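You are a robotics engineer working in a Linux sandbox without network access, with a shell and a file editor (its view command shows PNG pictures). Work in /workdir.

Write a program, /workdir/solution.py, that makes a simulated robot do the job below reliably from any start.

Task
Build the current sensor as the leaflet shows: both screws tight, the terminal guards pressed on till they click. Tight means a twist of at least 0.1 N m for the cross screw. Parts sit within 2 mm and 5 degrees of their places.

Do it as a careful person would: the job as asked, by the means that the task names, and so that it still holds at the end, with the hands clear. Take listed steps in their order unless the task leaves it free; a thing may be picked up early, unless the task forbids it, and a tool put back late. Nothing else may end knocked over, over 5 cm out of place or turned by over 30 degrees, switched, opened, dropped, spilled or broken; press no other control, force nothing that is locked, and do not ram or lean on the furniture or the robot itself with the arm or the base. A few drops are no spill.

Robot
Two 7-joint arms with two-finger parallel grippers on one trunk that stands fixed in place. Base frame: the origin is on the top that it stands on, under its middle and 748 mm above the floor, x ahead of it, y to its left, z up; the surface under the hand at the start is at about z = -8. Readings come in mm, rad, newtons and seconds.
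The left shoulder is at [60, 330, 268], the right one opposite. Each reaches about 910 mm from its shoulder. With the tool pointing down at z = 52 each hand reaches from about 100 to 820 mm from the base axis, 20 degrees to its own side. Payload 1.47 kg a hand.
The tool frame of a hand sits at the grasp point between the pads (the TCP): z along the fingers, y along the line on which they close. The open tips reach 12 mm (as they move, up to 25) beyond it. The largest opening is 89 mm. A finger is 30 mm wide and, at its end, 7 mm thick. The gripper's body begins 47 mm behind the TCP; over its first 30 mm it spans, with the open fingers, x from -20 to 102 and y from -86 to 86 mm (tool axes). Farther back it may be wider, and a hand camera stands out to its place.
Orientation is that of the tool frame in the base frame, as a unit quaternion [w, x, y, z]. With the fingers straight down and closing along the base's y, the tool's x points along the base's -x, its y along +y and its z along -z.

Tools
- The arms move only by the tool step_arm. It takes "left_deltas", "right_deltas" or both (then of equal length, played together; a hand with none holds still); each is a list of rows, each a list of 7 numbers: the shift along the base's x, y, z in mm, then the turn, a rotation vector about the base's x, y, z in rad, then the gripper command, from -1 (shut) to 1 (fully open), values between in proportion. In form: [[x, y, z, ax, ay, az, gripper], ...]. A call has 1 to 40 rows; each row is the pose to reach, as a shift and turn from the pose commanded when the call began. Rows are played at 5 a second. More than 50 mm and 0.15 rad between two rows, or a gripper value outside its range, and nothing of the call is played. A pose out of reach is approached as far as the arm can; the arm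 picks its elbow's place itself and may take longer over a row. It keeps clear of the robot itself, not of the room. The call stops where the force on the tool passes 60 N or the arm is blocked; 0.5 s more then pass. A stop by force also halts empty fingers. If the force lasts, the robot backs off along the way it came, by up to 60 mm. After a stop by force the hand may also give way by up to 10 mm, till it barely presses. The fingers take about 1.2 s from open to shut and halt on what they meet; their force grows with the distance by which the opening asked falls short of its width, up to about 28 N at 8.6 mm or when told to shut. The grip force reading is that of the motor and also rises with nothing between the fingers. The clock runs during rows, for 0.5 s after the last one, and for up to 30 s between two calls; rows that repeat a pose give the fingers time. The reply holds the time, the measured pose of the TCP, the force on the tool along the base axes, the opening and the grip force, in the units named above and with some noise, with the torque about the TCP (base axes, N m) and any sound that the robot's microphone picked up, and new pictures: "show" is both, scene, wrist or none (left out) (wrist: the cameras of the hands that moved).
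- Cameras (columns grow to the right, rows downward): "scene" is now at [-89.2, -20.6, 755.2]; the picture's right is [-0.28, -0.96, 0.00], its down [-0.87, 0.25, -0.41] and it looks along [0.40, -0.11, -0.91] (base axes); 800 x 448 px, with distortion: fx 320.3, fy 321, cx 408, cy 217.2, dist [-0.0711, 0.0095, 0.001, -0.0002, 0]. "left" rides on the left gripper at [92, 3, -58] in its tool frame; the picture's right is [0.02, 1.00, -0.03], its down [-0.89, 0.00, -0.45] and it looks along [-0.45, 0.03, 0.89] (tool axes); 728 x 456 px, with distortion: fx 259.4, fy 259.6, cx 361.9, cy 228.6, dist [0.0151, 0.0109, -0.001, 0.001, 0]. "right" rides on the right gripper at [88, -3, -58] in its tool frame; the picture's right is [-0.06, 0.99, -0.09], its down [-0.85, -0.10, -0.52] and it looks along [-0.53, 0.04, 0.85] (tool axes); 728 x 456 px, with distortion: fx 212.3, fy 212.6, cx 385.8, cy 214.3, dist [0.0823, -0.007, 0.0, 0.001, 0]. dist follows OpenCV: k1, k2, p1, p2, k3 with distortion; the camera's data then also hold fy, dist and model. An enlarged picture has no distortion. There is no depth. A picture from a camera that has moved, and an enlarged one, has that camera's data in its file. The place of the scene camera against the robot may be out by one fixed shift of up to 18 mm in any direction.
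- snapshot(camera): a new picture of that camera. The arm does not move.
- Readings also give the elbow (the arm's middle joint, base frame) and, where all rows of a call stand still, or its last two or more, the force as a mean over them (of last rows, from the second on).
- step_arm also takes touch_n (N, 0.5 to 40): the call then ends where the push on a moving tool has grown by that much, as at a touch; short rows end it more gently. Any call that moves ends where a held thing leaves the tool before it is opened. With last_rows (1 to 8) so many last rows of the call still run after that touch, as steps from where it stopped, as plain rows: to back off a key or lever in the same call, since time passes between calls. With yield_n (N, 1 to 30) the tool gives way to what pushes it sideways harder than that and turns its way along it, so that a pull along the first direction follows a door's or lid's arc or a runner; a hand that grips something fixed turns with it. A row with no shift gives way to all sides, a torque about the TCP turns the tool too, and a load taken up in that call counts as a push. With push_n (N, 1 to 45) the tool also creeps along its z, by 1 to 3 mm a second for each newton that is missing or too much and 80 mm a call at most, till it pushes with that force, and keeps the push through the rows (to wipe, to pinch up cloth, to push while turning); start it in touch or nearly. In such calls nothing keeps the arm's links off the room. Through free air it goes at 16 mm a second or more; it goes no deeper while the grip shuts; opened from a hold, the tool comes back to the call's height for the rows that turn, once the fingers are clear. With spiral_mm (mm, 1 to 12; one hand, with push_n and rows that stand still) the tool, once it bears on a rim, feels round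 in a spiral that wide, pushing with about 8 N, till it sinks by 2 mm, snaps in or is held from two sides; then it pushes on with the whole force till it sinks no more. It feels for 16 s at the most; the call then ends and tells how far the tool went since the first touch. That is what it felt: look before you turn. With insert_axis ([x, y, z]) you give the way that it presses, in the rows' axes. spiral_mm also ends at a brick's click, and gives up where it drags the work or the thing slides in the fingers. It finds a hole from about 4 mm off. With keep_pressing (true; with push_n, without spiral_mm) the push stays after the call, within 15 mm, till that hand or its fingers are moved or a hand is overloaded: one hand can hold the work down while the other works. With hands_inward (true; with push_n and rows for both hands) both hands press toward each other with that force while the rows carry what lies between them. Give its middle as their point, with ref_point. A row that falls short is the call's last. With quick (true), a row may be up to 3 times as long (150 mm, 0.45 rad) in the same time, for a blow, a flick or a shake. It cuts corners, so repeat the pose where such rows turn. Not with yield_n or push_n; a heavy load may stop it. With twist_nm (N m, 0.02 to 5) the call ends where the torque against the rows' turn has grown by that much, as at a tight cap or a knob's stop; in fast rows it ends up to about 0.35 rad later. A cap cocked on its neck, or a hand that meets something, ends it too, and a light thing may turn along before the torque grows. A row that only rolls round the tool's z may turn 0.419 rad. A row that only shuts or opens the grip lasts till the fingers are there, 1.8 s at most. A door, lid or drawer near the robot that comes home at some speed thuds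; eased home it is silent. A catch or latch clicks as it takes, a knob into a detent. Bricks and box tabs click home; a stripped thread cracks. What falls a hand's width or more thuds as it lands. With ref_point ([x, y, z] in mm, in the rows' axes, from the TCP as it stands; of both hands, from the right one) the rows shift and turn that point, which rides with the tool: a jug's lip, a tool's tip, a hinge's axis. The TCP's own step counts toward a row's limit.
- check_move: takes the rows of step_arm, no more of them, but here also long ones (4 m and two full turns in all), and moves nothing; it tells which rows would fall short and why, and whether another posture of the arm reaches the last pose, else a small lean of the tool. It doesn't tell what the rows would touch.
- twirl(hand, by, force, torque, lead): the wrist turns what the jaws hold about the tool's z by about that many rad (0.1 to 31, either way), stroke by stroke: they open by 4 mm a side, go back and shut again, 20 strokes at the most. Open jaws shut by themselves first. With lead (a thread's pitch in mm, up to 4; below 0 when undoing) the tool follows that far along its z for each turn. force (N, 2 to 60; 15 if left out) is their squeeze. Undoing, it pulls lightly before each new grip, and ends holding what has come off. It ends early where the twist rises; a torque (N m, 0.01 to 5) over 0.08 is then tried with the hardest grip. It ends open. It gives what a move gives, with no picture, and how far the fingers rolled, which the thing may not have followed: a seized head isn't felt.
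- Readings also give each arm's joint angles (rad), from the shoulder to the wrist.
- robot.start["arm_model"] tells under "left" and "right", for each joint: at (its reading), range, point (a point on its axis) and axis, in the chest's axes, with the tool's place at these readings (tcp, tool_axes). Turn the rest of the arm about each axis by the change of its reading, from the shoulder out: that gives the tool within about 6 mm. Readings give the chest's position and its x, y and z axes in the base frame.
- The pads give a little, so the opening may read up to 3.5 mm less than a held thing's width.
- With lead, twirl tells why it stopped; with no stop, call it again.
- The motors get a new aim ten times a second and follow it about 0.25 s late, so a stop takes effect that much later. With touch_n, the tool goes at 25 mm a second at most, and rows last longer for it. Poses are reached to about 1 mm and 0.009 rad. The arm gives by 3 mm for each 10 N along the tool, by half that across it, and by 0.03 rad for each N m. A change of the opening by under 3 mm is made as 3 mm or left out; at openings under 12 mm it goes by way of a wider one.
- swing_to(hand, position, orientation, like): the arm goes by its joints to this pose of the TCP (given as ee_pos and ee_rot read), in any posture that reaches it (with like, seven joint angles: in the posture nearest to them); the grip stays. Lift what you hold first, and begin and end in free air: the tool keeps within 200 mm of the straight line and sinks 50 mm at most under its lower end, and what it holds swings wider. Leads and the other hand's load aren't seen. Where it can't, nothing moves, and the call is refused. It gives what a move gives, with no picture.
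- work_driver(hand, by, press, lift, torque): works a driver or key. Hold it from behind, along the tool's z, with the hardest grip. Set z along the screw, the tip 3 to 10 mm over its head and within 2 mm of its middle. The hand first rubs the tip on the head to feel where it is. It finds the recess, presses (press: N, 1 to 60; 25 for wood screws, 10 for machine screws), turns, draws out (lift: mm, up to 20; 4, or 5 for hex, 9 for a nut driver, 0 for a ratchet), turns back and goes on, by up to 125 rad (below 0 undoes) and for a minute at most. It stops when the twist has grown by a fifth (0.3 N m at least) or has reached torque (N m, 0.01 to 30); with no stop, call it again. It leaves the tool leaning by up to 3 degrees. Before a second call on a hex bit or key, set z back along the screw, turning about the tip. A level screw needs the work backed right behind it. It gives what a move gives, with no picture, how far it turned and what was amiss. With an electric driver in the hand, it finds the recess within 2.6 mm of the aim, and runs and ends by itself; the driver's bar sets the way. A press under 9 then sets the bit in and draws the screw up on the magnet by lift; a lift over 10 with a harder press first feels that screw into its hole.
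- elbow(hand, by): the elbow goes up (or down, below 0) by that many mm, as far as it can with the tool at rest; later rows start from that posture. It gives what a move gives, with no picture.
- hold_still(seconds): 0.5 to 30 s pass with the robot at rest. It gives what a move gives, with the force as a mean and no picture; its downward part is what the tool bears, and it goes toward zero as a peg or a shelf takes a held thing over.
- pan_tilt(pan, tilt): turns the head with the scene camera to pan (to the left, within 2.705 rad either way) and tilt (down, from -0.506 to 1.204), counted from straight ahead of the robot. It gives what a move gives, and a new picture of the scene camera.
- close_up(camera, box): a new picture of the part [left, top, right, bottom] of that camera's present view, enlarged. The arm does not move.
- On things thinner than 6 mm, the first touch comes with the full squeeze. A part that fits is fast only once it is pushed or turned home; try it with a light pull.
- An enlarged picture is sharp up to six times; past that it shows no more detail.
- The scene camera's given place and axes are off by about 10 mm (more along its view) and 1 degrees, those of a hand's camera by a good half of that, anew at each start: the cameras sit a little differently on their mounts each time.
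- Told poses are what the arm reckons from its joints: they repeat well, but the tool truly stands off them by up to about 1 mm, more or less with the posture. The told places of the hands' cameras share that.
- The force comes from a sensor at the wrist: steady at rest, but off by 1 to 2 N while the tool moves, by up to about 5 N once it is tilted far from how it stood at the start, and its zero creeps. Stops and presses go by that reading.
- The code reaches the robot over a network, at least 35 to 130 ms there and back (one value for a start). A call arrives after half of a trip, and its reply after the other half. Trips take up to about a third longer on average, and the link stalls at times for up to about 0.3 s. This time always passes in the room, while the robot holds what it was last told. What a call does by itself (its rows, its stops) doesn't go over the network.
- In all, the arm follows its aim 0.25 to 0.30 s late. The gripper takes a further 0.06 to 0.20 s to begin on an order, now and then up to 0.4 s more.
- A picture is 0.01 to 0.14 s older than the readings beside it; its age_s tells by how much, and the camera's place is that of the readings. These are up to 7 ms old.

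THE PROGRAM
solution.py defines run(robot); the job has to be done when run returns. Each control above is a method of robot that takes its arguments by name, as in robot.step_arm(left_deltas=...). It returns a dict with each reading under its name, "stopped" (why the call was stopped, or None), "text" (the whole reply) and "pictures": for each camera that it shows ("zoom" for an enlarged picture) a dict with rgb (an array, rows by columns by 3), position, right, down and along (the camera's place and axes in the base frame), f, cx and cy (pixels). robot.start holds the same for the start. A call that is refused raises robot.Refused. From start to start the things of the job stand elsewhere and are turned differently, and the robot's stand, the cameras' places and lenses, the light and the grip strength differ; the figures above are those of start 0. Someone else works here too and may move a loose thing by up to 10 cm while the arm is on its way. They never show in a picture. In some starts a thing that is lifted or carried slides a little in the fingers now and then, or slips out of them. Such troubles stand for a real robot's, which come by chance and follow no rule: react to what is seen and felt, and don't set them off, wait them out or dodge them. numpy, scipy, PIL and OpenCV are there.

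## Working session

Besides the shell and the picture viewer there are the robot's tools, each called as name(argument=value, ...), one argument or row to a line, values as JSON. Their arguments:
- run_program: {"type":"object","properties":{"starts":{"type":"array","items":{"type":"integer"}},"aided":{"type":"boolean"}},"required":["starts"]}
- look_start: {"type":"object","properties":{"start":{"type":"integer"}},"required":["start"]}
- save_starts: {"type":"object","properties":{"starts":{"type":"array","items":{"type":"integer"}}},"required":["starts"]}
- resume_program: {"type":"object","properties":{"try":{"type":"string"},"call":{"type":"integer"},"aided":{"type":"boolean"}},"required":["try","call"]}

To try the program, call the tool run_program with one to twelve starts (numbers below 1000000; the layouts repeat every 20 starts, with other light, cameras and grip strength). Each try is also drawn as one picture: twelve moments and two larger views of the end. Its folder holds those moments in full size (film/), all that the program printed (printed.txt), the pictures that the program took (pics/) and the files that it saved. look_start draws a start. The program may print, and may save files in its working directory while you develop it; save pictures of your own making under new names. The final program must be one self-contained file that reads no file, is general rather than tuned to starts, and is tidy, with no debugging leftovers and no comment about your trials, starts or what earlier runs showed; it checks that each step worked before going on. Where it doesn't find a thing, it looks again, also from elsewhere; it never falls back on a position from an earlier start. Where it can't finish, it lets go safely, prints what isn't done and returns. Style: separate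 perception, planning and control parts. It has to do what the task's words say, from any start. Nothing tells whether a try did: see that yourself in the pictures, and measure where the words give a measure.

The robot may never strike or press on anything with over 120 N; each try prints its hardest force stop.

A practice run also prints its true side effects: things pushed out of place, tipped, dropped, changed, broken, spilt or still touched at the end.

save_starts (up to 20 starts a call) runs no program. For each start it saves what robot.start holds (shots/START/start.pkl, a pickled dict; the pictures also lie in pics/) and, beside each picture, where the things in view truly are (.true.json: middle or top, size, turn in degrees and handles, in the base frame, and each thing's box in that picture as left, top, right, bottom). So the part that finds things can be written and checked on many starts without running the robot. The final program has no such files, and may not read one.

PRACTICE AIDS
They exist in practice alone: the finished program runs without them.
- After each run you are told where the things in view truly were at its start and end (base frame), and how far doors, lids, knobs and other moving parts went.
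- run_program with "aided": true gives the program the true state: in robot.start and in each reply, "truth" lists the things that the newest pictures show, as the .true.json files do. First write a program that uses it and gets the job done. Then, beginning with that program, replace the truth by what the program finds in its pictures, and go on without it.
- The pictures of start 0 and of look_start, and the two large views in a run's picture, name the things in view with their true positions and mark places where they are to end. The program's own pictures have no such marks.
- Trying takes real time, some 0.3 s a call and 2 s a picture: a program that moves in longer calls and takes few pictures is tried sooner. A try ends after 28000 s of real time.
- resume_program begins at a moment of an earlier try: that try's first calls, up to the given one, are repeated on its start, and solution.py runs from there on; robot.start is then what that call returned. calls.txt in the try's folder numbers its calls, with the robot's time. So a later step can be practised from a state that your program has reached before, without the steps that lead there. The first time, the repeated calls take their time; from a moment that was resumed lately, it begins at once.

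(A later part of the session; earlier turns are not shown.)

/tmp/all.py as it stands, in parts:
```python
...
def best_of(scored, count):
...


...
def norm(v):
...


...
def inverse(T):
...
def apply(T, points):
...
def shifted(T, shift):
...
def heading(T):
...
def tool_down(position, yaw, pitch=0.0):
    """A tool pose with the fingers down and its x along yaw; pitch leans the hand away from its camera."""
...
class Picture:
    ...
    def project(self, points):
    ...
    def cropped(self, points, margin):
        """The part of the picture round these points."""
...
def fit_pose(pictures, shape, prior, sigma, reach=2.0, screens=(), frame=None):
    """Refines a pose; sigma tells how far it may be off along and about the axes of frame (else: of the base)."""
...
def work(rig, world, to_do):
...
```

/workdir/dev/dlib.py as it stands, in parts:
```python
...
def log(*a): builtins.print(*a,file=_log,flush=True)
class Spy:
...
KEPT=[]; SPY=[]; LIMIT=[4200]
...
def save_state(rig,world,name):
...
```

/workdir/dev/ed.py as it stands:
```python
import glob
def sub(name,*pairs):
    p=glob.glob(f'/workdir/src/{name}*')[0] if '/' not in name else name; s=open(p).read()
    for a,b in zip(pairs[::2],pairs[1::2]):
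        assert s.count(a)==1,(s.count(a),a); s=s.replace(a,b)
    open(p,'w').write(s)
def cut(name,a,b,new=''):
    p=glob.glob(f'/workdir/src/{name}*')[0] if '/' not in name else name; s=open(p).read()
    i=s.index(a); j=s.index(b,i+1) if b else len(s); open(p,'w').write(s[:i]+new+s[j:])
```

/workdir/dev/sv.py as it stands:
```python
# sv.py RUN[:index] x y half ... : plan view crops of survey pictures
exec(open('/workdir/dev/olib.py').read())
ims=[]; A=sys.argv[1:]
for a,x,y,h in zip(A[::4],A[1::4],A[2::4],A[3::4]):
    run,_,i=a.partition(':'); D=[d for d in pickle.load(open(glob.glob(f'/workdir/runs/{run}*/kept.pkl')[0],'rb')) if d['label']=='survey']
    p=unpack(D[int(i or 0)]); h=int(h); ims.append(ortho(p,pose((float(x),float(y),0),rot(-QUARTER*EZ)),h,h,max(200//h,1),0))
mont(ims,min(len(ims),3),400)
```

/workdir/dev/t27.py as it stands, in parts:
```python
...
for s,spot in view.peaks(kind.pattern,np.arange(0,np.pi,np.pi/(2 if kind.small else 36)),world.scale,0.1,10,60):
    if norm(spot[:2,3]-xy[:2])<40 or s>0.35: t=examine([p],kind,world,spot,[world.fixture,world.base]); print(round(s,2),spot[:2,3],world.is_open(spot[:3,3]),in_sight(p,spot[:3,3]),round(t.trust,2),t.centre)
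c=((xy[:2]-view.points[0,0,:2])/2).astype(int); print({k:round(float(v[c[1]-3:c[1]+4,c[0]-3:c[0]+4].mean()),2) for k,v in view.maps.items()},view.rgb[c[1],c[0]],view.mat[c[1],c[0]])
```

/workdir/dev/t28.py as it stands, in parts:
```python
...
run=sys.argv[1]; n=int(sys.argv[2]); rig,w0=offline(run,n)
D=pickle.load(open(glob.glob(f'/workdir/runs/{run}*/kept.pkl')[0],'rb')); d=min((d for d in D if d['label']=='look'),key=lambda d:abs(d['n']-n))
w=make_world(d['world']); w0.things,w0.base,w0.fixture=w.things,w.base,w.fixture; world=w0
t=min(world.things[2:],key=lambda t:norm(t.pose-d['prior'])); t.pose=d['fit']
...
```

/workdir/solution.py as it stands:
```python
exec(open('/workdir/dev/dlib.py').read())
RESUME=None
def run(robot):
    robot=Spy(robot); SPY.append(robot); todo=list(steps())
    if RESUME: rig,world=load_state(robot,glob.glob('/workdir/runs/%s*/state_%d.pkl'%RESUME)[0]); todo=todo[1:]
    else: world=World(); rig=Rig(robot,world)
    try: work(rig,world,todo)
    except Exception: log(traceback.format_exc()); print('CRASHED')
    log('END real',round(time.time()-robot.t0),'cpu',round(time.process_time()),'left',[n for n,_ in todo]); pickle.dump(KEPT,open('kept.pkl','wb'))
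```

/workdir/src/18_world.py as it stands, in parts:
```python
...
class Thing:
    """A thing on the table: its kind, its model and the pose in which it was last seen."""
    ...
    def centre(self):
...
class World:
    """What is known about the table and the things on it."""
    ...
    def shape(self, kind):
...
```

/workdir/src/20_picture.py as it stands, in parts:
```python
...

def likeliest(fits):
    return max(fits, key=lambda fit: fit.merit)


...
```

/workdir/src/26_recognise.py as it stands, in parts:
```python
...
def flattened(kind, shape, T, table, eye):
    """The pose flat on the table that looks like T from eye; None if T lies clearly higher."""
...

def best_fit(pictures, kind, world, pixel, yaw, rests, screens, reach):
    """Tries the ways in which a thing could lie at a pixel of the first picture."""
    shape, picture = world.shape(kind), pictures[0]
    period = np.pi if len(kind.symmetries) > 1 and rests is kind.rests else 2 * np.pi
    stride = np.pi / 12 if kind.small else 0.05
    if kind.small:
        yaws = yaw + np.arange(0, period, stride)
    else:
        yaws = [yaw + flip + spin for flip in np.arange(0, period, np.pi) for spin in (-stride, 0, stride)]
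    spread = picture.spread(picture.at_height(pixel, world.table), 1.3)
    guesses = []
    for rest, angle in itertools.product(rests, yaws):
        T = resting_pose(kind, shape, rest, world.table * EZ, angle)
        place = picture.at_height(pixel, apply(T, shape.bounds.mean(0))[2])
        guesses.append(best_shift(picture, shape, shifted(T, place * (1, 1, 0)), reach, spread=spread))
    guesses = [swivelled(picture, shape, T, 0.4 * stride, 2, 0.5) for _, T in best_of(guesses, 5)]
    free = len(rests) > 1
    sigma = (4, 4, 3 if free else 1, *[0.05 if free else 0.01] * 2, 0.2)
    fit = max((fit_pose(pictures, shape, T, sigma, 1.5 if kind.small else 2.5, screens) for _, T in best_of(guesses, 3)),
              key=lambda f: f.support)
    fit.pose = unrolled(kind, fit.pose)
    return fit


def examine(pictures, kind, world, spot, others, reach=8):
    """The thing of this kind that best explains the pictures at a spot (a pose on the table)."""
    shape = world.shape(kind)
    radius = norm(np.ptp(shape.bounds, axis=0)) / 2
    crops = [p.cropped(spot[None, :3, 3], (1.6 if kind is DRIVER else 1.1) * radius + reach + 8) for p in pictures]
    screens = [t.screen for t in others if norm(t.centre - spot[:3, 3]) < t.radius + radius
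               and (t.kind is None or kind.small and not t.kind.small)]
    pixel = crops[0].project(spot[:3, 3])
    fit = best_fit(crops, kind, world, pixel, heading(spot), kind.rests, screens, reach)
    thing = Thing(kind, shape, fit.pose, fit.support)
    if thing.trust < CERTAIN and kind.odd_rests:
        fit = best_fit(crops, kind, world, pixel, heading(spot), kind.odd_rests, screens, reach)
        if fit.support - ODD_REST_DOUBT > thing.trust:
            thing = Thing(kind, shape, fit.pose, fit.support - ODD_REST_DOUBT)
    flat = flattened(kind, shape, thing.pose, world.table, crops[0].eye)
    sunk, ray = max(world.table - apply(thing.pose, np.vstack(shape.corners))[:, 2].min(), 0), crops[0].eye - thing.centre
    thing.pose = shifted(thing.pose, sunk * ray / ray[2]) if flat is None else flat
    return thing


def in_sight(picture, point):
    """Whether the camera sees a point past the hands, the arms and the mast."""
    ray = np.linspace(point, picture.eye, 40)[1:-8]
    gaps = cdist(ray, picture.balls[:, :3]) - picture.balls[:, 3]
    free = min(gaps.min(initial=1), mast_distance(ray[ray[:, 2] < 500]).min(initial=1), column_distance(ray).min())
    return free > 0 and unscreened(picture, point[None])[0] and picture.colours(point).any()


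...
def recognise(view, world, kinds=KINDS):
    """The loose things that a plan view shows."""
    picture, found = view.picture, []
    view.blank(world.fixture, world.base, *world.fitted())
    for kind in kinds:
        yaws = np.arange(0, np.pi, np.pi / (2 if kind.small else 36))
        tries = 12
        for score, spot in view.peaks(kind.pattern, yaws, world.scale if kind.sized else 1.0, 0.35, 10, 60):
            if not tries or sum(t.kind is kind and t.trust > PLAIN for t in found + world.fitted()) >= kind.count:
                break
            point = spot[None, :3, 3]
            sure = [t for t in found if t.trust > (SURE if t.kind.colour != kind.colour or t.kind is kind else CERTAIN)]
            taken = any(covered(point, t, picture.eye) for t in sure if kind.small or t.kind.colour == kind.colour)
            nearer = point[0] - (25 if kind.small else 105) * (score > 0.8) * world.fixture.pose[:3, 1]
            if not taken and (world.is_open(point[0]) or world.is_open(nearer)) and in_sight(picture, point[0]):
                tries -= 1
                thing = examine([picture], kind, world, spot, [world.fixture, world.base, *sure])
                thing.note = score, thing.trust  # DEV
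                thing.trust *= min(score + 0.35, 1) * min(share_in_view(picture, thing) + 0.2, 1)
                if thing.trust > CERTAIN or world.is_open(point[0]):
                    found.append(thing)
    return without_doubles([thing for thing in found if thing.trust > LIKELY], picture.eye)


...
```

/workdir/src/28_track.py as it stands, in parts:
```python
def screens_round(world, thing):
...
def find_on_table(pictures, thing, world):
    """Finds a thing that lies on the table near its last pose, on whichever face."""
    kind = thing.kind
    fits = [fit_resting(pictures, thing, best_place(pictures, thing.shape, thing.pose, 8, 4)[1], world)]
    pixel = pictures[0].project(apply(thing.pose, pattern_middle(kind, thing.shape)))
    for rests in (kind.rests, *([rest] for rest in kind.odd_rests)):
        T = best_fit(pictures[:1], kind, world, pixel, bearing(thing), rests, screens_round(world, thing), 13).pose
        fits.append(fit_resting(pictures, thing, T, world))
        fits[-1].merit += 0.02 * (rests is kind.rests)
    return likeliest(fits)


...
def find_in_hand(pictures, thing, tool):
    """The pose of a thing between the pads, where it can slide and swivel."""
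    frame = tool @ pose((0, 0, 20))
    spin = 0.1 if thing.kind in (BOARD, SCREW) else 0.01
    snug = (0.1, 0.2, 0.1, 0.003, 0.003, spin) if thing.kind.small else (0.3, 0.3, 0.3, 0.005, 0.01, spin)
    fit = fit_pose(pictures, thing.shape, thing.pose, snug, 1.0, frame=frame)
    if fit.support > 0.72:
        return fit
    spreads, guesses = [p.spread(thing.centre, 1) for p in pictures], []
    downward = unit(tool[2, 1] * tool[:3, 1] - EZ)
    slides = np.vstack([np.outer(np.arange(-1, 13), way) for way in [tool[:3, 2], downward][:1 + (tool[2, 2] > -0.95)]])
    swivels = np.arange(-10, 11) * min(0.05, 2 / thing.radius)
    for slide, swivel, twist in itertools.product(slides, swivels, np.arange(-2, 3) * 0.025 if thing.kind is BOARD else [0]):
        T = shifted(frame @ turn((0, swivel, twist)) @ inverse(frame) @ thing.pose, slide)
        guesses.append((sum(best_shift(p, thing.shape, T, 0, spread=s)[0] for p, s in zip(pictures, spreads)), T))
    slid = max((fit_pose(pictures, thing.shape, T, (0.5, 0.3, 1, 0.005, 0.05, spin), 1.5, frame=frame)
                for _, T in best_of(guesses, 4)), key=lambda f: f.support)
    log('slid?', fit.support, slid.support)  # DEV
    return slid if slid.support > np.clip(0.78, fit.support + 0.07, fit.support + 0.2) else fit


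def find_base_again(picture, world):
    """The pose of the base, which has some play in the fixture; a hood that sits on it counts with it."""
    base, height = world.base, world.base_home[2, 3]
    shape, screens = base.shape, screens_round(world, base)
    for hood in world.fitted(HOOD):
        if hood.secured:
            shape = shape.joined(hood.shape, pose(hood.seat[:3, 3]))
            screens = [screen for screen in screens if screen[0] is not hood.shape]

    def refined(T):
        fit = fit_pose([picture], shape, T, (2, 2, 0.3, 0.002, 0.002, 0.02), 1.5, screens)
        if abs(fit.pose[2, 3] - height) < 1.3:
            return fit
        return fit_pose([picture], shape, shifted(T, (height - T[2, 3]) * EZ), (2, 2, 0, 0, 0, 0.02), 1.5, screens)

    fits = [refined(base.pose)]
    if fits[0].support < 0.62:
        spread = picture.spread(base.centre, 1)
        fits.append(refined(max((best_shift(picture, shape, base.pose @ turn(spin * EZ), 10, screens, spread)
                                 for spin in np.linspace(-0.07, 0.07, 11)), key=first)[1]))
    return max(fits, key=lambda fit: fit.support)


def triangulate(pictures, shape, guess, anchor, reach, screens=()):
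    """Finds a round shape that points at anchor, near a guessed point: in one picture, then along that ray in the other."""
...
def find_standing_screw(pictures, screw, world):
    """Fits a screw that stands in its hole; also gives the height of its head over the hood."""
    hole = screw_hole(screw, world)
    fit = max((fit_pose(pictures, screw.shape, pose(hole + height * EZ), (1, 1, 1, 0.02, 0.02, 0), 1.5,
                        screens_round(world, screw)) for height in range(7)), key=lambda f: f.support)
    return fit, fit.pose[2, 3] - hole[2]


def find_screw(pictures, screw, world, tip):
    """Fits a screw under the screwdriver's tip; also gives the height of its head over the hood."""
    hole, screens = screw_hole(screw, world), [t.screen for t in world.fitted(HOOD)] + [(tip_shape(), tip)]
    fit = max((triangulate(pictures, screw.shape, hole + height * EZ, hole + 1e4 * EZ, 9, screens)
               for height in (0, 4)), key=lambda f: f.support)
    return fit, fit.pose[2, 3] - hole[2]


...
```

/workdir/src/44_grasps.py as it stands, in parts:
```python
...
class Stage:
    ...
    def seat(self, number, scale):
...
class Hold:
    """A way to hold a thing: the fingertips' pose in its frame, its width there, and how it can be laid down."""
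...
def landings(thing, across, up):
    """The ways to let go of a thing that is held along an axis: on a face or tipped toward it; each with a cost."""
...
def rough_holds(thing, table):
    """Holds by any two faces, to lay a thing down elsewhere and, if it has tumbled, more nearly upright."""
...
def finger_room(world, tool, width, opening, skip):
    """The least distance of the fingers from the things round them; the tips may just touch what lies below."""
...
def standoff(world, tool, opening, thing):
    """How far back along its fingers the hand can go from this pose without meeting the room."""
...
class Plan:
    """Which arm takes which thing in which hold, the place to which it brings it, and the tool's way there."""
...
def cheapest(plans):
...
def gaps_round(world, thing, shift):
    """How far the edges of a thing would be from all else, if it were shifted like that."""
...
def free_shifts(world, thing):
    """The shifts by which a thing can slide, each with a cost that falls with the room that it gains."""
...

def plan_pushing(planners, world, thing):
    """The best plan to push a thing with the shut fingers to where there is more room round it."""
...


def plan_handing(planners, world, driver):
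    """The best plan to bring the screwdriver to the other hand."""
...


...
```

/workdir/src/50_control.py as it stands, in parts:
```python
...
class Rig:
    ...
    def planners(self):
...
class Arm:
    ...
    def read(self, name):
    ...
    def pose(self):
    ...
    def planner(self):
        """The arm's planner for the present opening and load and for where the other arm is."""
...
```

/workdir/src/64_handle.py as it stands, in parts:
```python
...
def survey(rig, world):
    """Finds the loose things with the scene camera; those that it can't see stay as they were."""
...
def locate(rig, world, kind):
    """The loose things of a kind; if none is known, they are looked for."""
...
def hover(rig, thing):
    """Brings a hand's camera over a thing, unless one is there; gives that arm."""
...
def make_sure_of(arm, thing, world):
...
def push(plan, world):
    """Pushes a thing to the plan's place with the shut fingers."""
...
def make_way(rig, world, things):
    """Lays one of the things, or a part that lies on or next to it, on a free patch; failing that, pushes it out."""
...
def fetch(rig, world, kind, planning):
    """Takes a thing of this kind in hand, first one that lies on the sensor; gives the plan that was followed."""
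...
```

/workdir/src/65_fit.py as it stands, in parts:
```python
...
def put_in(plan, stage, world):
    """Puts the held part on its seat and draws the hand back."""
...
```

```bash
cd /workdir; cat > /tmp/t.py <<'E'
import sys; sys.argv=['','035_start132','1292']
exec(open('/workdir/dev/t28.py').read().split('t0=time')[0])
R=rough_holds(t,world.table); print(len(R),t.pose,world.table,apply(t.pose,np.vstack(t.shape.corners))[:,2].min())
up=t.pose[2,:3]
for c,r in landings(t,EY,up): print(c,r[2,:3])
print(sorted([(round(finger_room(world,t.pose@h.tool,h.width,h.width+5,[t]),1),standoff(world,t.pose@h.tool,h.width+5,t)) for h in R])[::-1][:10])
print(gaps_round(world,t,0).min()); print(np.array(sorted(free_shifts(world,t))[:8]))
E
python3 /tmp/t.py
```

```text
24 [[  0.4   -0.91  -0.   335.53]
 [ -0.91  -0.4    0.   208.64]
 [ -0.    -0.    -1.     3.55]
 [  0.     0.     0.     1.  ]] -1.582607149019415 -0.23355547896809004
0 [-0.97  0.    0.25]
1 [-0.9  -0.   -0.44]
[(np.float64(-0.4), np.int64(130)), (np.float64(-0.6), np.int64(130)), (np.float64(-1.8), np.int64(130)), (np.float64(-2.0), np.int64(130)), (np.float64(-2.4), np.int64(130)), (np.float64(-3.6), np.int64(130)), (np.float64(-4.0), np.int64(130)), (np.float64(-4.6), np.int64(130)), (np.float64(-4.6), np.int64(130)), (np.float64(-4.6), 0)]
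0.1529606875523939
[[-11.6    1.02  30.  ]
 [-11.6    1.28  30.  ]
 [-11.6    1.54  30.  ]
 [-11.6    1.81  30.  ]
 [-11.6    2.07  30.  ]
 [-11.25   2.33  30.  ]
 [-11.25   0.76  30.  ]
 [-11.15   0.76  45.  ]]
```

```bash
cd /workdir; cat > /tmp/e.py <<'E'
from ed import *
cut('44_grasps','def plan_pushing(','def plan_handing(','''def pushing_holds(thing, yaw, table):
    """The poses of the shut fingers behind a thing that is to be pushed in this direction."""
    frame = pose((*thing.centre[:2], 0), rot(yaw * EZ))
    corners = apply(inverse(frame) @ thing.pose, np.vstack(thing.shape.corners))
    (rear, _, bottom), height = corners.min(0), np.ptp(corners[:, 2])
    for k, offset in itertools.product(range(4), (0, -1, 1)):
        behind, aside = (10, 9) if k % 2 else (19, 3)
        tips = tool_down((rear - behind, offset * aside, max(bottom, table) + min(0.4 * height, 6.5)), k * QUARTER)
        yield Hold(inverse(thing.pose) @ frame @ tips, 0, abs(offset) - k % 2)


def plan_pushing(planners, world, thing):
    """The best plan to push a thing with the shut fingers to where there is more room round it."""
    plans = []
    for cost, yaw, length in sorted(free_shifts(world, thing)):
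        places = [shifted(thing.pose, d * rot(yaw * EZ) @ EX) for d in range(0, length + 1, 15)]
        for hold in pushing_holds(thing, yaw, world.table) if len(plans) < 20 else ():
            tools = [place @ hold.tool for place in places]
            if all(finger_room(world, T, 0, 0, [thing]) > 1 and standoff(world, T, 0, thing) >= 50 for T in tools):
                efforts = {arm: max(planner.effort(tools[i], 50) for i in (0, -1)) for arm, planner in planners.items()}
                plans += [Plan(arm, thing, hold, 0, cost + hold.cost + effort, places[-1])
                          for arm, effort in efforts.items() if effort < np.inf]
    return cheapest(plans)


''')
E
cd dev; PYTHONPATH=. python3 /tmp/e.py; cd ..; python3 dev/t28.py 035_start130 798 | tail -1; python3 dev/t28.py 035_start132 1292
cat > dev/x1.py <<'E'
exec(open('/workdir/dev/dlib.py').read())
def board(rig,world):
    save_state(rig, world, SPY[0].n)
    p=fetch(rig,world,BOARD,functools.partial(plan_fitting,seat=STAGES[3].seat(0,world.scale))); put_in(p,STAGES[3],world)
def pushit(rig,world):
    t=min(locate(rig,world,SCREW),key=lambda t:norm(t.centre[:2]-(241,77))); save_state(rig, world, SPY[0].n)
    make_sure_of(hover(rig,t),t,world); push(plan_pushing(rig.planners,world,t),world); survey(rig,world)
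def moveit(rig,world):
    t=min(locate(rig,world,SCREW),key=lambda t:norm(t.centre[:2]-(241,77))); save_state(rig, world, SPY[0].n)
    make_sure_of(hover(rig,t),t,world); make_way(rig,world,[t]); survey(rig,world)
def run(robot):
    robot=Spy(robot); SPY.append(robot); s=int(os.getcwd().split('start')[-1]); LIMIT[0]=900
    todo=[('prep',prepare),('x',{153:board,173:board,150:pushit,170:moveit}[s])]
    world=World(); rig=Rig(robot,world)
    try: work(rig,world,todo)
    except Exception: log(traceback.format_exc()); print('CRASHED')
    log('END real',round(time.time()-robot.t0),'cpu',round(time.process_time()),'left',[n for n,_ in todo]); pickle.dump(KEPT,open('kept.pkl','wb'))
E
cp dev/x1.py solution.py
```

```text
push ('right', np.float64(-9.431836807531658), array([246.27,  49.88,  21.64]), array([-0.3 ,  0.95,  0.  ]), array([-18.1,  57.2,   0. ])) 3
screw [335.53 208.64   7.3 ] move None 0
push ('right', np.float64(-9.262899877184504), array([359.71, 210.99,  30.05]), array([ 1.  , -0.03,  0.  ]), array([-59.98,   1.61,   0.  ])) 6
```

run_program(
  starts=[153,173,150,170],
)

```text
start 153: the program ran to its end; ended at 539 s after 491 calls; force stops 0; side effects: none; picture: runs/037_start153/film.png
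truly, at the start (base frame, mm): steel core middle [269.0, 9.0, 8.0], turned -77.0 degrees; copper bar middle [454.0, 264.0, -2.0], turned -84.0 degrees; sensing block middle [294.0, 71.0, 3.0], turned 45.0 degrees; steel core middle [294.0, 125.0, 8.0], turned -6.0 degrees; copper bar middle [426.0, 190.0, 10.0], turned -78.0 degrees; sensing block middle [315.0, 185.0, 3.0], turned -45.0 degrees; steel core middle [105.0, 233.0, 8.0], turned -115.0 degrees; copper bar middle [379.0, 109.0, 7.0], turned -57.0 degrees; sensing block middle [225.0, 20.0, 3.0], turned -26.0 degrees; long circuit board middle [184.0, -203.0, 13.0], turned 13.0 degrees; sensor hood middle [478.0, -299.0, 7.0], turned -25.0 degrees; cross screw middle [303.0, -124.0, 0.0], turned 2.0 degrees; terminal guard middle [120.0, -201.0, 4.0], turned -25.0 degrees; terminal guard middle [246.0, -327.0, 3.0], turned 163.0 degrees; cross screwdriver middle [512.0, -53.0, 11.0], turned -91.0 degrees; leaflet middle [657.0, -16.0, 124.0], turned -83.0 degrees
truly, at the end (base frame, mm): steel core middle [269.0, 9.0, 8.0], turned -77.0 degrees; copper bar middle [454.0, 264.0, -2.0], turned -84.0 degrees; sensing block middle [294.0, 71.0, 3.0], turned 45.0 degrees; steel core middle [294.0, 125.0, 8.0], turned -6.0 degrees; copper bar middle [426.0, 190.0, 10.0], turned -78.0 degrees; sensing block middle [315.0, 185.0, 3.0], turned -45.0 degrees; steel core middle [105.0, 233.0, 8.0], turned -115.0 degrees; copper bar middle [379.0, 109.0, 7.0], turned -57.0 degrees; sensing block middle [225.0, 20.0, 3.0], turned -26.0 degrees; long circuit board middle [184.0, -203.0, 13.0], turned 13.0 degrees; sensor hood middle [478.0, -299.0, 7.0], turned -25.0 degrees; cross screw middle [303.0, -124.0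, 0.0], turned 2.0 degrees; terminal guard middle [120.0, -201.0, 4.0], turned -25.0 degrees; cross screw middle [165.0, -70.0, 0.0], turned 161.0 degrees; terminal guard middle [246.0, -327.0, 3.0], turned 163.0 degrees; heat sink middle [590.0, 471.0, 9.0], turned -54.0 degrees
CRASHED

start 173: the program ran to its end; ended at 525 s after 444 calls; force stops 0; side effects: none; picture: runs/037_start173/film.png
truly, at the start (base frame, mm): steel core middle [269.0, 9.0, 8.0], turned -77.0 degrees; copper bar middle [454.0, 264.0, -2.0], turned -84.0 degrees; sensing block middle [294.0, 71.0, 3.0], turned 45.0 degrees; steel core middle [294.0, 125.0, 8.0], turned -6.0 degrees; copper bar middle [426.0, 190.0, 10.0], turned -78.0 degrees; sensing block middle [315.0, 185.0, 3.0], turned -45.0 degrees; steel core middle [105.0, 233.0, 8.0], turned -115.0 degrees; copper bar middle [379.0, 109.0, 7.0], turned -57.0 degrees; sensing block middle [225.0, 20.0, 3.0], turned -26.0 degrees; long circuit board middle [184.0, -203.0, 13.0], turned 13.0 degrees; sensor hood middle [478.0, -299.0, 7.0], turned -25.0 degrees; cross screw middle [302.0, -124.0, 0.0], turned 45.0 degrees; terminal guard middle [120.0, -201.0, 4.0], turned -25.0 degrees; terminal guard middle [246.0, -327.0, 3.0], turned 163.0 degrees; current sensor base middle [379.0, -62.0, 23.0], turned -84.0 degrees; cross screwdriver middle [512.0, -53.0, 11.0], turned -91.0 degrees
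truly, at the end (base frame, mm): steel core middle [269.0, 9.0, 8.0], turned -77.0 degrees; copper bar middle [454.0, 264.0, -2.0], turned -84.0 degrees; sensing block middle [294.0, 71.0, 3.0], turned 45.0 degrees; steel core middle [294.0, 125.0, 8.0], turned -6.0 degrees; copper bar middle [426.0, 190.0, 10.0], turned -78.0 degrees; sensing block middle [315.0, 185.0, 3.0], turned -45.0 degrees; steel core middle [105.0, 233.0, 8.0], turned -115.0 degrees; copper bar middle [379.0, 109.0, 7.0], turned -57.0 degrees; sensing block middle [225.0, 20.0, 3.0], turned -26.0 degrees; long circuit board middle [184.0, -203.0, 13.0], turned 13.0 degrees; sensor hood middle [478.0, -299.0, 7.0], turned -25.0 degrees; cross screw middle [302.0, -124.0, 0.0], turned 45.0 degrees; terminal guard middle [120.0, -201.0, 4.0], turned -25.0 degrees; cross screw middle [166.0, -71.0, 0.0], turned -155.0 degrees; terminal guard middle [246.0, -327.0, 3.0], turned 163.0 degrees; heat sink middle [590.0, 471.0, 9.0], turned -54.0 degrees
CRASHED

start 150: the program ran to its end; ended at 132 s after 100 calls; force stops 0; side effects: none; picture: runs/037_start150/film.png
truly, at the start (base frame, mm): steel core middle [75.0, 131.0, 4.0], turned 58.0 degrees; copper bar middle [354.0, 328.0, 7.0], turned -89.0 degrees; sensing block middle [-5.0, 102.0, 0.0], turned -121.0 degrees; steel core middle [309.0, 262.0, 4.0], turned 106.0 degrees; copper bar middle [379.0, 291.0, 7.0], turned -100.0 degrees; sensing block middle [166.0, 405.0, 0.0], turned 104.0 degrees; steel core middle [174.0, 208.0, 4.0], turned -175.0 degrees; copper bar middle [360.0, 220.0, 7.0], turned -84.0 degrees; sensing block middle [167.0, 158.0, 0.0], turned 27.0 degrees; long circuit board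 middle [247.0, -328.0, 3.0], turned 35.0 degrees; sensor hood middle [122.0, -147.0, 4.0], turned -14.0 degrees; cross screw middle [240.0, 79.0, -3.0], turned 100.0 degrees; terminal guard middle [116.0, 18.0, 0.0], turned 132.0 degrees; cross screw middle [210.0, 129.0, -3.0], turned 104.0 degrees; terminal guard middle [365.0, -214.0, 0.0], turned -103.0 degrees; capacitor middle [586.0, 395.0, 15.0], turned -87.0 degrees
truly, at the end (base frame, mm): steel core middle [75.0, 131.0, 4.0], turned 58.0 degrees; copper bar middle [354.0, 328.0, 7.0], turned -89.0 degrees; sensing block middle [-5.0, 102.0, 0.0], turned -121.0 degrees; steel core middle [309.0, 262.0, 4.0], turned 106.0 degrees; copper bar middle [379.0, 291.0, 7.0], turned -100.0 degrees; sensing block middle [166.0, 405.0, 0.0], turned 104.0 degrees; steel core middle [174.0, 208.0, 4.0], turned -175.0 degrees; copper bar middle [360.0, 220.0, 7.0], turned -84.0 degrees; sensing block middle [167.0, 158.0, 0.0], turned 27.0 degrees; long circuit board middle [247.0, -328.0, 3.0], turned 35.0 degrees; sensor hood middle [122.0, -147.0, 4.0], turned -14.0 degrees; cross screw middle [235.0, 97.0, -3.0], turned 89.0 degrees; terminal guard middle [116.0, 18.0, 0.0], turned 132.0 degrees; cross screw middle [210.0, 129.0, -3.0], turned 104.0 degrees; terminal guard middle [365.0, -214.0, 0.0], turned -103.0 degrees; capacitor middle [586.0, 395.0, 15.0], turned -87.0 degrees
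The current sensor is built.

start 170: the program ran to its end; ended at 180 s after 125 calls; force stops 0; side effects: none; picture: runs/037_start170/film.png
truly, at the start (base frame, mm): steel core middle [75.0, 131.0, 4.0], turned 58.0 degrees; copper bar middle [354.0, 328.0, 7.0], turned -89.0 degrees; sensing block middle [-5.0, 102.0, 0.0], turned -121.0 degrees; steel core middle [309.0, 262.0, 4.0], turned 106.0 degrees; copper bar middle [379.0, 291.0, 7.0], turned -100.0 degrees; steel core middle [174.0, 208.0, 4.0], turned -175.0 degrees; copper bar middle [360.0, 220.0, 7.0], turned -84.0 degrees; sensing block middle [167.0, 158.0, 0.0], turned 27.0 degrees; long circuit board middle [247.0, -328.0, 3.0], turned 35.0 degrees; sensor hood middle [122.0, -147.0, 4.0], turned -14.0 degrees; cross screw middle [239.0, 78.0, -3.0], turned 142.0 degrees; terminal guard middle [116.0, 18.0, 0.0], turned 132.0 degrees; cross screw middle [211.0, 128.0, -3.0], turned 147.0 degrees; terminal guard middle [365.0, -214.0, 0.0], turned -103.0 degrees; capacitor middle [586.0, 395.0, 15.0], turned -87.0 degrees; capacitor middle [586.0, 439.0, 15.0], turned -90.0 degrees
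truly, at the end (base frame, mm): steel core middle [75.0, 131.0, 4.0], turned 58.0 degrees; copper bar middle [354.0, 328.0, 7.0], turned -89.0 degrees; sensing block middle [-5.0, 102.0, 0.0], turned -121.0 degrees; steel core middle [309.0, 262.0, 4.0], turned 106.0 degrees; copper bar middle [379.0, 291.0, 7.0], turned -100.0 degrees; sensing block middle [166.0, 405.0, 0.0], turned 104.0 degrees; steel core middle [174.0, 208.0, 4.0], turned -175.0 degrees; copper bar middle [360.0, 220.0, 7.0], turned -84.0 degrees; sensing block middle [167.0, 158.0, 0.0], turned 27.0 degrees; long circuit board middle [247.0, -328.0, 3.0], turned 35.0 degrees; sensor hood middle [122.0, -147.0, 4.0], turned -14.0 degrees; cross screw middle [198.0, -60.0, -3.0], turned 109.0 degrees; terminal guard middle [116.0, 18.0, 0.0], turned 132.0 degrees; cross screw middle [211.0, 128.0, -3.0], turned 147.0 degrees; terminal guard middle [365.0, -214.0, 0.0], turned -103.0 degrees; capacitor middle [586.0, 395.0, 15.0], turned -87.0 degrees
The current sensor is built.
```

```bash
cd /workdir; rm -rf runs/*/pics; grep -v "^  #" runs/037_start153/log.txt | grep -v "^   [a-z]" | cut -c1-170 | head -40; grep -A12 "^push" runs/037_start150/log.txt | sed 's/M\[[^]]*\]//' | cut -c1-170 | tail -7
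```

```text
fingers 0.830821133376934 [ 0.18  0.45 -0.37]
calibrated 0.7057764235350004 1.0372026562004881 [-3.13  0.02 -3.92] [ 0.35  7.23 -9.16] [379.34 -62.3    6.28] [-1.05  0.12] -83.29518271991432 [ 0.   -0.02  0.47]
fingers 0.8416834035497959 [-0.05  0.29 -0.63]
calibrated 0.6586635202218436 1.0360580673459407 [-3.15 -3.37  4.1 ] [ 0.56  3.83 -7.98] [380.49 -62.33   7.1 ] [-1.27  3.98] -83.521631160787 [0.03 0.11 0.58]
survey 
search [150.   480.    -3.48] []
search [ 150.   -480.     -3.48] []
search [120.   120.    -3.48] []
search [ 120.   -120.     -3.48] []
search [450.   450.    -3.48] []
search [ 450.   -450.     -3.48] []
search [420.   130.    -3.48] []
search [ 420.   -130.     -3.48] []
base 0.76 [0.32 0.46 0.52] -1
neighbour screw holder 0.84 [ 1.23 -1.54  0.02]
neighbour screw 0.58 [ 2.6  -1.02 -0.17]
anyhow (0.45, np.float64(2.05), array([350.14, -64.74,  13.77]), 2) (0.41, np.float64(2.01), array([350.88, -63.02,  18.57]), 4)
look board 0.45 [350.14 -64.74  13.77] [ 4.44  1.54 -0.81] 2 views 3
base 0.78 [-0.26  0.14 -0.14] 0
anyhow (0.39, np.float64(1.99), array([411.3 , -49.25,  10.38]), 3) (0.44, np.float64(2.11), array([411.8 , -59.49,  33.11]), 16)
look board 0.44 [411.8  -59.49  33.11] [-3.46 -1.1  18.  ] 16 views 3
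base 0.79 [-0.05  0.05 -0.1 ] 1
neighbour screw holder 0.59 [-0.19 -0.19  0.03]
neighbour bar 0.92 [ 0.4   0.67 -0.15]
neighbour sensing block 0.85 [-0.4   0.86 -0.01]
neighbour core 0.84 [0.04 0.64 0.  ]
neighbour core 0.89 [-0.12  0.71  0.  ]
anyhow (0.34, np.float64(1.98), array([342.98,  -9.36,  10.21]), 4) (0.41, np.float64(1.95), array([348.51, -42.55,  17.29]), 9)
look board 0.34 [342.98  -9.36  10.21] [  5.18 -12.63  -4.75] 4 views 3
base 0.81 [0.19 0.06 0.05] -1
neighbour bar 0.82 [ 0.28 -0.1   0.37]
anyhow (0.3, np.float64(1.52), array([404.81,   2.98,  19.91]), 2) (0.41, np.float64(1.97), array([408.97, -26.61,  13.93]), 11)
look board 0.41 [408.97 -26.61  13.93] [  1.61 -37.78  -0.94] 11 views 3
base 0.76 [-0.53 -0.9  -0.1 ] -2
neighbour board rack 0.8 [-0.97 -0.39  0.  ]
neighbour screw holder 0.68 [-0.44 -0.83  0.01]
neighbour screwdriver 0.9 [-2.04  2.4   2.33]
neighbour screw 0.62 [-2.57  0.78 -0.6 ]
anyhow (0.32, np.float64(1.56), array([ 354.26, -123.14,   12.36]), 1) (0.43, np.float64(2.06), array([351.74, -98.12,  10.98]), 3)
look board 0.43 [351.74 -98.12  10.98] [-1.86 37.71 -3.94] 3 views 3
  #83 t124.0 step_arm right_deltas=1x[ 1. -1. -5. -0.  0.  0. -1.] touch_n=3.0 -> [237.1, 58.4, 21.6] F[0.2, -0.3, 0.3]  g0.0  
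  #84 t125.7 step_arm right_deltas=7x[-10.  29.   0.  -0.   0.   0.  -1.] touch_n=8 -> [231.8, 75.4, 21.7] F[2.0, 1.6, 0.3]  g0.0  stopped in row 6 (right hand): TOUCH
  #85 t127.3 step_arm right_deltas=5x[ 0.  0. 50.  0.  0.  0. -1.] -> [230.8, 73.3, 71.5] F[0.1, -0.3, 0.2]  g0.0  
  #86 t128.6 step_arm right_deltas=3x[ 0.  0. 75.  0.  0.  0. -1.] -> [231.2, 73.4, 146.8] F[0.0, -0.4, 0.4]  g0.0  
  #87 t130.8 swing_to hand=right position=[ 310. -410.  320.] like=[ 0.91 -1.13 -0.65  2.35 -0.6   1.79  0.46] -> [310.1, -410.3, 320.0] F[0.3, -0.4, 0.1]  g0.0 [ 0.84 -1
  #88 close_up camera=scene box=[109  93 287 192]
  #89 close_up camera=scene box=[109 168 287 268]
```

```bash
cd /workdir; for s in 037_start153 037_start173 035_start133; do python3 dev/t27.py $s board 200 -200 | cut -c1-200 | head -8; done; grep -A18 "^survey" runs/037_start153/log.txt | head -19 | tr '\n' ';'
```

```text
0.73 [ 194. -194.] True True 0.29 [ 184.6  -202.69   13.7 ]
0.73 [644. 250.] False True 0.33 [622.05 253.22  14.  ]
0.55 [602. 252.] False True 0.29 [590.42 250.29  13.62]
0.5 [560. 290.] True True 0.36 [565.87 291.97  10.04]
0.45 [538. 448.] True True 0.26 [544.25 450.49  12.33]
0.44 [120. 258.] True True 0.18 [108.76 253.44  10.57]
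0.43 [550. 324.] True True 0.23 [549.62 319.97  12.13]
0.42 [  8. -48.] False False 0.27 [ 10.17 -50.38  10.83]
0.74 [ 190. -192.] True True 0.28 [ 174.83 -197.48   14.29]
0.57 [640. 244.] False True 0.27 [633.54 251.23  13.13]
0.56 [568. 292.] False True 0.37 [571.5  294.14   9.67]
0.52 [124. 254.] True True 0.16 [109.88 257.2    9.91]
0.48 [-22. 266.] False True 0.16 [-22.53 268.99   8.99]
0.48 [644. 424.] False True 0.2 [646.17 418.17  10.27]
0.46 [560. 336.] False True 0.34 [569.54 326.5    8.44]
0.46 [ 30. -50.] True False 0.26 [ 28.83 -52.27  11.37]
0.66 [ 180. -204.] True True 0.69 [ 182.43 -202.68   13.52]
0.63 [648. 418.] False True 0.27 [629.39 400.9   12.7 ]
0.62 [ 198. -192.] True True 0.28 [ 184.08 -200.89   11.8 ]
0.56 [558. 288.] True True 0.3 [562.63 293.85  12.85]
0.55 [ 32. -56.] True False 0.11 [ 33.31 -60.45   4.98]
0.55 [642. 244.] False True 0.26 [631.85 252.64   8.43]
0.54 [540. 292.] True True 0.29 [545.57 290.92   9.81]
0.53 [592. 398.] False True 0.24 [593.66 402.64   9.38]
survey ;   bar rack 0.75 [425. 175.   3.] 0 ;   board rack 0.89 [ 381. -290.    2.] 0 ;   screw holder 0.57 [260. -75.   3.] 0 ;   screwdriver 0.63 [510. -52.  11.] 90 ;   hood 0.98 [ 480. -301.    8.] 0 ;   terminal guard 0.77 [ 247. -328.    3.] 0 ;   terminal guard 0.65 [ 120. -202.    3.] 0 ;   bar 0.93 [456. 266.  -2.] 0 ;   bar 0.92 [380. 109.   9.] 13 ;   bar 0.91 [427. 191.  11.] 3 ;   sensing block 0.85 [226.  20.   4.] 0 ;   sensing block 0.84 [295.  72.   4.] 0 ;   sensing block 0.84 [316. 186.   4.] 0 ;   core 0.89 [270.   9.   8.] 0 ;   core 0.84 [295. 126.   8.] 0 ;   core 0.78 [106. 234.   8.] 0 ;   screw 0.66 [165. -69.   1.] 76 ;   screw 0.60 [ 303. -123.    1.] 76;
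```

```bash
cd /workdir; python3 dev/sv.py 037_start153 160 -202 100 037_start173 160 -202 100 035_start133 160 -202 100
```

```text
(no output)
```

View /workdir/pics/m.png

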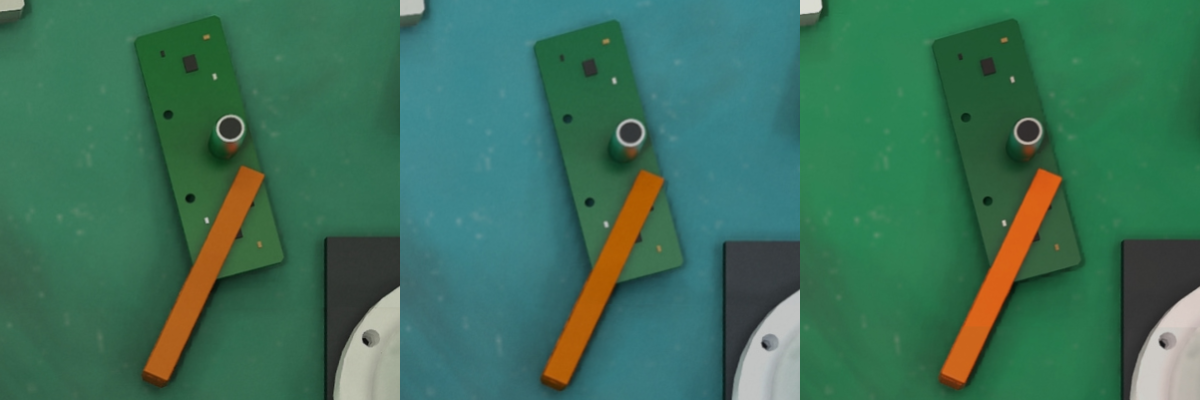

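```bash
cd /workdir; cat > /tmp/e.py <<'E'
from ed import *
sub('26_recognise','''        yaws = [yaw + flip + spin for flip in np.arange(0, period, np.pi) for spin in (-stride, 0, stride)]''',
'''        spins = stride * np.arange(-(reach // 5), reach // 5 + 1)
        yaws = [yaw + flip + spin for flip in np.arange(0, period, np.pi) for spin in spins]''',
'''                thing = examine([picture], kind, world, spot, [world.fixture, world.base, *sure])
''','''                thing = examine(picture, kind, world, spot, sure, 8)
                if thing.trust < SURE and score > 0.55 and tries > 7 and not kind.small:
                    thing = examine(picture, kind, world, spot, sure, 20)
''')
cut('26_recognise','def examine(','def in_sight(','''def examine(picture, kind, world, spot, others, reach):
    """The thing of this kind that best explains the picture within reach of a spot (a pose on the table)."""
    shape = world.shape(kind)
    radius = norm(np.ptp(shape.bounds, axis=0)) / 2
    crop = picture.cropped(spot[None, :3, 3], (1.6 if kind is DRIVER else 1.1) * radius + reach + 8)
    larger = [world.fixture, world.base] + [t for t in others if kind.small and not t.kind.small]
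    screens = [t.screen for t in larger if norm(t.centre - spot[:3, 3]) < t.radius + radius]
    pixel = crop.project(spot[:3, 3])
    fit = best_fit(crop, kind, world, pixel, heading(spot), kind.rests, screens, reach)
    thing = Thing(kind, shape, fit.pose, fit.support)
    if thing.trust < CERTAIN and kind.odd_rests:
        fit = best_fit(crop, kind, world, pixel, heading(spot), kind.odd_rests, screens, reach)
        if fit.support - ODD_REST_DOUBT > thing.trust:
            thing = Thing(kind, shape, fit.pose, fit.support - ODD_REST_DOUBT)
    flat, ray = flattened(kind, shape, thing.pose, world.table, crop.eye), crop.eye - thing.centre
    sunk = max(world.table - apply(thing.pose, np.vstack(shape.corners))[:, 2].min(), 0)
    thing.pose = shifted(thing.pose, sunk * ray / ray[2]) if flat is None else flat
    return thing


''')
sub('26_recognise','''def best_fit(pictures, kind, world, pixel, yaw, rests, screens, reach):
    """Tries the ways in which a thing could lie at a pixel of the first picture."""
    shape, picture = world.shape(kind), pictures[0]
''','''def best_fit(picture, kind, world, pixel, yaw, rests, screens, reach):
    """Tries the ways in which a thing could lie at a pixel of the picture."""
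    shape = world.shape(kind)
''','''    fit = max((fit_pose(pictures, shape, T, sigma, 1.5 if kind.small else 2.5, screens) for _, T in best_of(guesses, 3)),
              key=lambda f: f.support)''','''    fit = best_supported(fit_pose([picture], shape, T, sigma, 1.5 if kind.small else 2.5, screens)
                         for _, T in best_of(guesses, 3))''')
sub('28_track','best_fit(pictures[:1], kind','best_fit(pictures[0], kind',
'''    slid = max((fit_pose(pictures, thing.shape, T, (0.5, 0.3, 1, 0.005, 0.05, spin), 1.5, frame=frame)
                for _, T in best_of(guesses, 4)), key=lambda f: f.support)''','''    slid = best_supported(fit_pose(pictures, thing.shape, T, (0.5, 0.3, 1, 0.005, 0.05, spin), 1.5, frame=frame)
                          for _, T in best_of(guesses, 4))''',
'    return max(fits, key=lambda fit: fit.support)','    return best_supported(fits)',
'''    fit = max((fit_pose(pictures, screw.shape, pose(hole + height * EZ), (1, 1, 1, 0.02, 0.02, 0), 1.5,
                        screens_round(world, screw)) for height in range(7)), key=lambda f: f.support)''',
'''    fit = best_supported(fit_pose(pictures, screw.shape, pose(hole + height * EZ), (1, 1, 1, 0.02, 0.02, 0), 1.5,
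                                  screens_round(world, screw)) for height in range(7))''',
'''    fit = max((triangulate(pictures, screw.shape, hole + height * EZ, hole + 1e4 * EZ, 9, screens)
               for height in (0, 4)), key=lambda f: f.support)''','''    fit = best_supported(triangulate(pictures, screw.shape, hole + height * EZ, hole + 1e4 * EZ, 9, screens)
                         for height in (0, 4))''')
sub('20_picture','def likeliest(','''def best_supported(fits):
    return max(fits, key=lambda fit: fit.support)


def likeliest(''')
sub('/workdir/dev/t27.py','examine([p],kind,world,spot,[world.fixture,world.base])','examine(p,kind,world,spot,[],int(os.environ.get("R",8)))')
E
cd dev; PYTHONPATH=. python3 /tmp/e.py; cd ..; for s in 037_start153 037_start173; do R=20 python3 dev/t27.py $s board 200 -200 | cut -c1-200 | head -3; done 2>&1 | grep -v Broken | head; grep -ln "recognise(" dev/t*.py
```

```text
0.73 [ 194. -194.] True True 0.73 [ 183.43 -203.65   14.64]
0.73 [644. 250.] False True 0.34 [661.63 257.4   12.78]
0.55 [602. 252.] False True 0.29 [624.06 253.1   10.82]
0.74 [ 190. -192.] True True 0.42 [ 181.84 -202.42   12.15]
0.57 [640. 244.] False True 0.24 [634.74 261.01  12.32]
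0.56 [568. 292.] False True 0.5 [579.53 303.19   9.41]
dev/t14.py
```

run_program(
  starts=[153,173],
)

```text
start 153: the program ran to its end; ended at 533 s after 390 calls; force stops 0; side effects: the hand isn't clear of cs guard0; picture: runs/038_start153/film.png
truly, at the start (base frame, mm): steel core middle [269.0, 9.0, 8.0], turned -77.0 degrees; copper bar middle [454.0, 264.0, -2.0], turned -84.0 degrees; sensing block middle [294.0, 71.0, 3.0], turned 45.0 degrees; steel core middle [294.0, 125.0, 8.0], turned -6.0 degrees; copper bar middle [426.0, 190.0, 10.0], turned -78.0 degrees; sensing block middle [315.0, 185.0, 3.0], turned -45.0 degrees; steel core middle [105.0, 233.0, 8.0], turned -115.0 degrees; copper bar middle [379.0, 109.0, 7.0], turned -57.0 degrees; sensing block middle [225.0, 20.0, 3.0], turned -26.0 degrees; long circuit board middle [184.0, -203.0, 13.0], turned 13.0 degrees; sensor hood middle [478.0, -299.0, 7.0], turned -25.0 degrees; cross screw middle [303.0, -124.0, 0.0], turned 2.0 degrees; terminal guard middle [120.0, -201.0, 4.0], turned -25.0 degrees; terminal guard middle [246.0, -327.0, 3.0], turned 163.0 degrees; cross screwdriver middle [512.0, -53.0, 11.0], turned -91.0 degrees; leaflet middle [657.0, -16.0, 124.0], turned -83.0 degrees
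truly, at the end (base frame, mm): steel core middle [269.0, 9.0, 8.0], turned -77.0 degrees; copper bar middle [454.0, 264.0, -2.0], turned -84.0 degrees; sensing block middle [294.0, 71.0, 3.0], turned 45.0 degrees; steel core middle [294.0, 125.0, 8.0], turned -6.0 degrees; copper bar middle [426.0, 190.0, 10.0], turned -78.0 degrees; sensing block middle [315.0, 185.0, 3.0], turned -45.0 degrees; steel core middle [105.0, 233.0, 8.0], turned -115.0 degrees; copper bar middle [379.0, 109.0, 7.0], turned -57.0 degrees; sensing block middle [225.0, 20.0, 3.0], turned -26.0 degrees; long circuit board middle [317.0, 358.0, 13.0], turned 135.0 degrees; sensor hood middle [478.0, -299.0, 7.0], turned -25.0 degrees; cross screw middle [303.0, -124.0, 0.0], turned 2.0 degrees; terminal guard middle [350.0, 303.0, 4.0], turned 97.0 degrees; cross screw middle [165.0, -70.0, 0.0], turned 161.0 degrees; terminal guard middle [246.0, -327.0, 3.0], turned 163.0 degrees; capacitor middle [602.0, 328.0, 18.0], turned -84.0 degrees
CRASHED

start 173: the program ran to its end; ended at 502 s after 380 calls; force stops 0; side effects: none; picture: runs/038_start173/film.png
truly, at the start (base frame, mm): steel core middle [269.0, 9.0, 8.0], turned -77.0 degrees; copper bar middle [454.0, 264.0, -2.0], turned -84.0 degrees; sensing block middle [294.0, 71.0, 3.0], turned 45.0 degrees; steel core middle [294.0, 125.0, 8.0], turned -6.0 degrees; copper bar middle [426.0, 190.0, 10.0], turned -78.0 degrees; sensing block middle [315.0, 185.0, 3.0], turned -45.0 degrees; steel core middle [105.0, 233.0, 8.0], turned -115.0 degrees; copper bar middle [379.0, 109.0, 7.0], turned -57.0 degrees; sensing block middle [225.0, 20.0, 3.0], turned -26.0 degrees; long circuit board middle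 [184.0, -203.0, 13.0], turned 13.0 degrees; sensor hood middle [478.0, -299.0, 7.0], turned -25.0 degrees; cross screw middle [302.0, -124.0, 0.0], turned 45.0 degrees; terminal guard middle [120.0, -201.0, 4.0], turned -25.0 degrees; terminal guard middle [246.0, -327.0, 3.0], turned 163.0 degrees; current sensor base middle [379.0, -62.0, 23.0], turned -84.0 degrees; cross screwdriver middle [512.0, -53.0, 11.0], turned -91.0 degrees
truly, at the end (base frame, mm): steel core middle [269.0, 9.0, 8.0], turned -77.0 degrees; copper bar middle [454.0, 264.0, -2.0], turned -84.0 degrees; sensing block middle [294.0, 71.0, 3.0], turned 45.0 degrees; steel core middle [294.0, 125.0, 8.0], turned -6.0 degrees; copper bar middle [426.0, 190.0, 10.0], turned -78.0 degrees; sensing block middle [315.0, 185.0, 3.0], turned -45.0 degrees; steel core middle [105.0, 233.0, 8.0], turned -115.0 degrees; copper bar middle [379.0, 109.0, 7.0], turned -57.0 degrees; sensing block middle [225.0, 20.0, 3.0], turned -26.0 degrees; long circuit board middle [317.0, 360.0, 13.0], turned 136.0 degrees; sensor hood middle [478.0, -299.0, 7.0], turned -25.0 degrees; cross screw middle [302.0, -124.0, 0.0], turned 45.0 degrees; terminal guard middle [351.0, 304.0, 4.0], turned 98.0 degrees; cross screw middle [166.0, -71.0, 0.0], turned -155.0 degrees; terminal guard middle [246.0, -327.0, 3.0], turned 163.0 degrees; heat sink middle [590.0, 471.0, 9.0], turned -54.0 degrees
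CRASHED
```

```bash
cd /workdir; rm -rf runs/*/pics; grep -v "^  #" runs/038_start153/log.txt | grep -v "^   [a-z]\|^anyhow\|^calib\|^fingers" | sed 's/np.float64//g' | cut -c1-140 | head -36
```

```text
survey 
plans [] cpu 30
neighbour board 0.69 [ 0.7   0.06 -1.09]
look terminal guard 0.68 [ 120.51 -202.14   -2.  ] [ 3.32 -1.68 -6.38] 6 views 3
plans [('left', 3.9, [184.0, -204.0, 14.0])] cpu 40
neighbour terminal guard 0.67 [-3.67 -1.72 -5.79]
look board 0.66 [ 183.56 -204.39    3.74] [-0.08  0.17 -1.15] 7 views 3
plan left 3.6 hold [ 0.   -7.82 30.97] [ 0.  0. -1.] open 10 to [380.5  -62.45  36.05] [0. 0. 1.] 11
check 0.72 [-0.11 -0.12  0.  ]
at grasp [ 0.32 -0.38 -0.27]
slid? 0.6900311887605928 0.63642586813143
held 0.69 [ 0.4   0.03 -0.1 ] [-0.  7.  3.] at [ 7.92  0.03 31.45]
base 0.66 [-1.53  0.03 -0.33] -1
slid? 0.6016777993254916 0.6289460164404652
held 0.6 [ 0.48 -0.4  -0.45] [ 11. -15.  -4.] at [ 8.39 -0.37 30.99]
base 0.63 [-0.09  0.22  0.22] 0
crept [-0.24  0.22 -6.31]
slid? 0.3208658233305936 0.5429171223967717
held 0.54 [ 2.52 -0.94 -2.12] [ 14. 173. -53.] at [10.91 -1.31 28.87]
base 0.65 [-0.1   0.01 -0.01] 0
crept [ 0.52  1.33 -8.87]
slid? 0.30522221774903313 0.6962302681650306
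held 0.7 [ 0.58  0.29 -0.63] [ -3. 135. -28.] at [11.49 -1.02 28.24]
TROUBLE Trouble('the board has shifted in the fingers') ['board', 'put_in', 'insert', 'look'] call 135
laid down board [312.26 358.9   27.52] [ -0.14   0.7  -12.58]
plans [('left', 3.3, [321.0, 360.0, 6.0])] cpu 63
look board 0.68 [320.52 360.17   3.61] [-0.49 -0.04  7.06] 7 views 3
plan left 2.3 hold [ 0.   -7.82 30.97] [ 0.  0. -1.] open 10 to [378.77 -62.19  35.93] [0. 0. 1.] 10
check 0.66 [ 0.01 -0.32  0.  ]
at grasp [ 0.83  0.28 -0.2 ]
TROUBLE Lost('the board has slipped out of the fingers') ['board', 'put_in', 'insert', 'travel', 'pass_through', 'play', 'check_load'] call 
survey 
plans [('left', 2.7, [320.0, 343.0, 16.0])] cpu 88
neighbour terminal guard 0.61 [ 0.83 -0.6  -3.48]
look board 0.7 [320.33 343.6    3.71] [ 1.45 -0.04 -3.51] 7 views 3
plan left 2.6 hold [ 0.   -7.82 30.97] [ 0.  0. -1.] open 10 to [378.77 -62.19  35.93] [0. 0. 1.] 10
```

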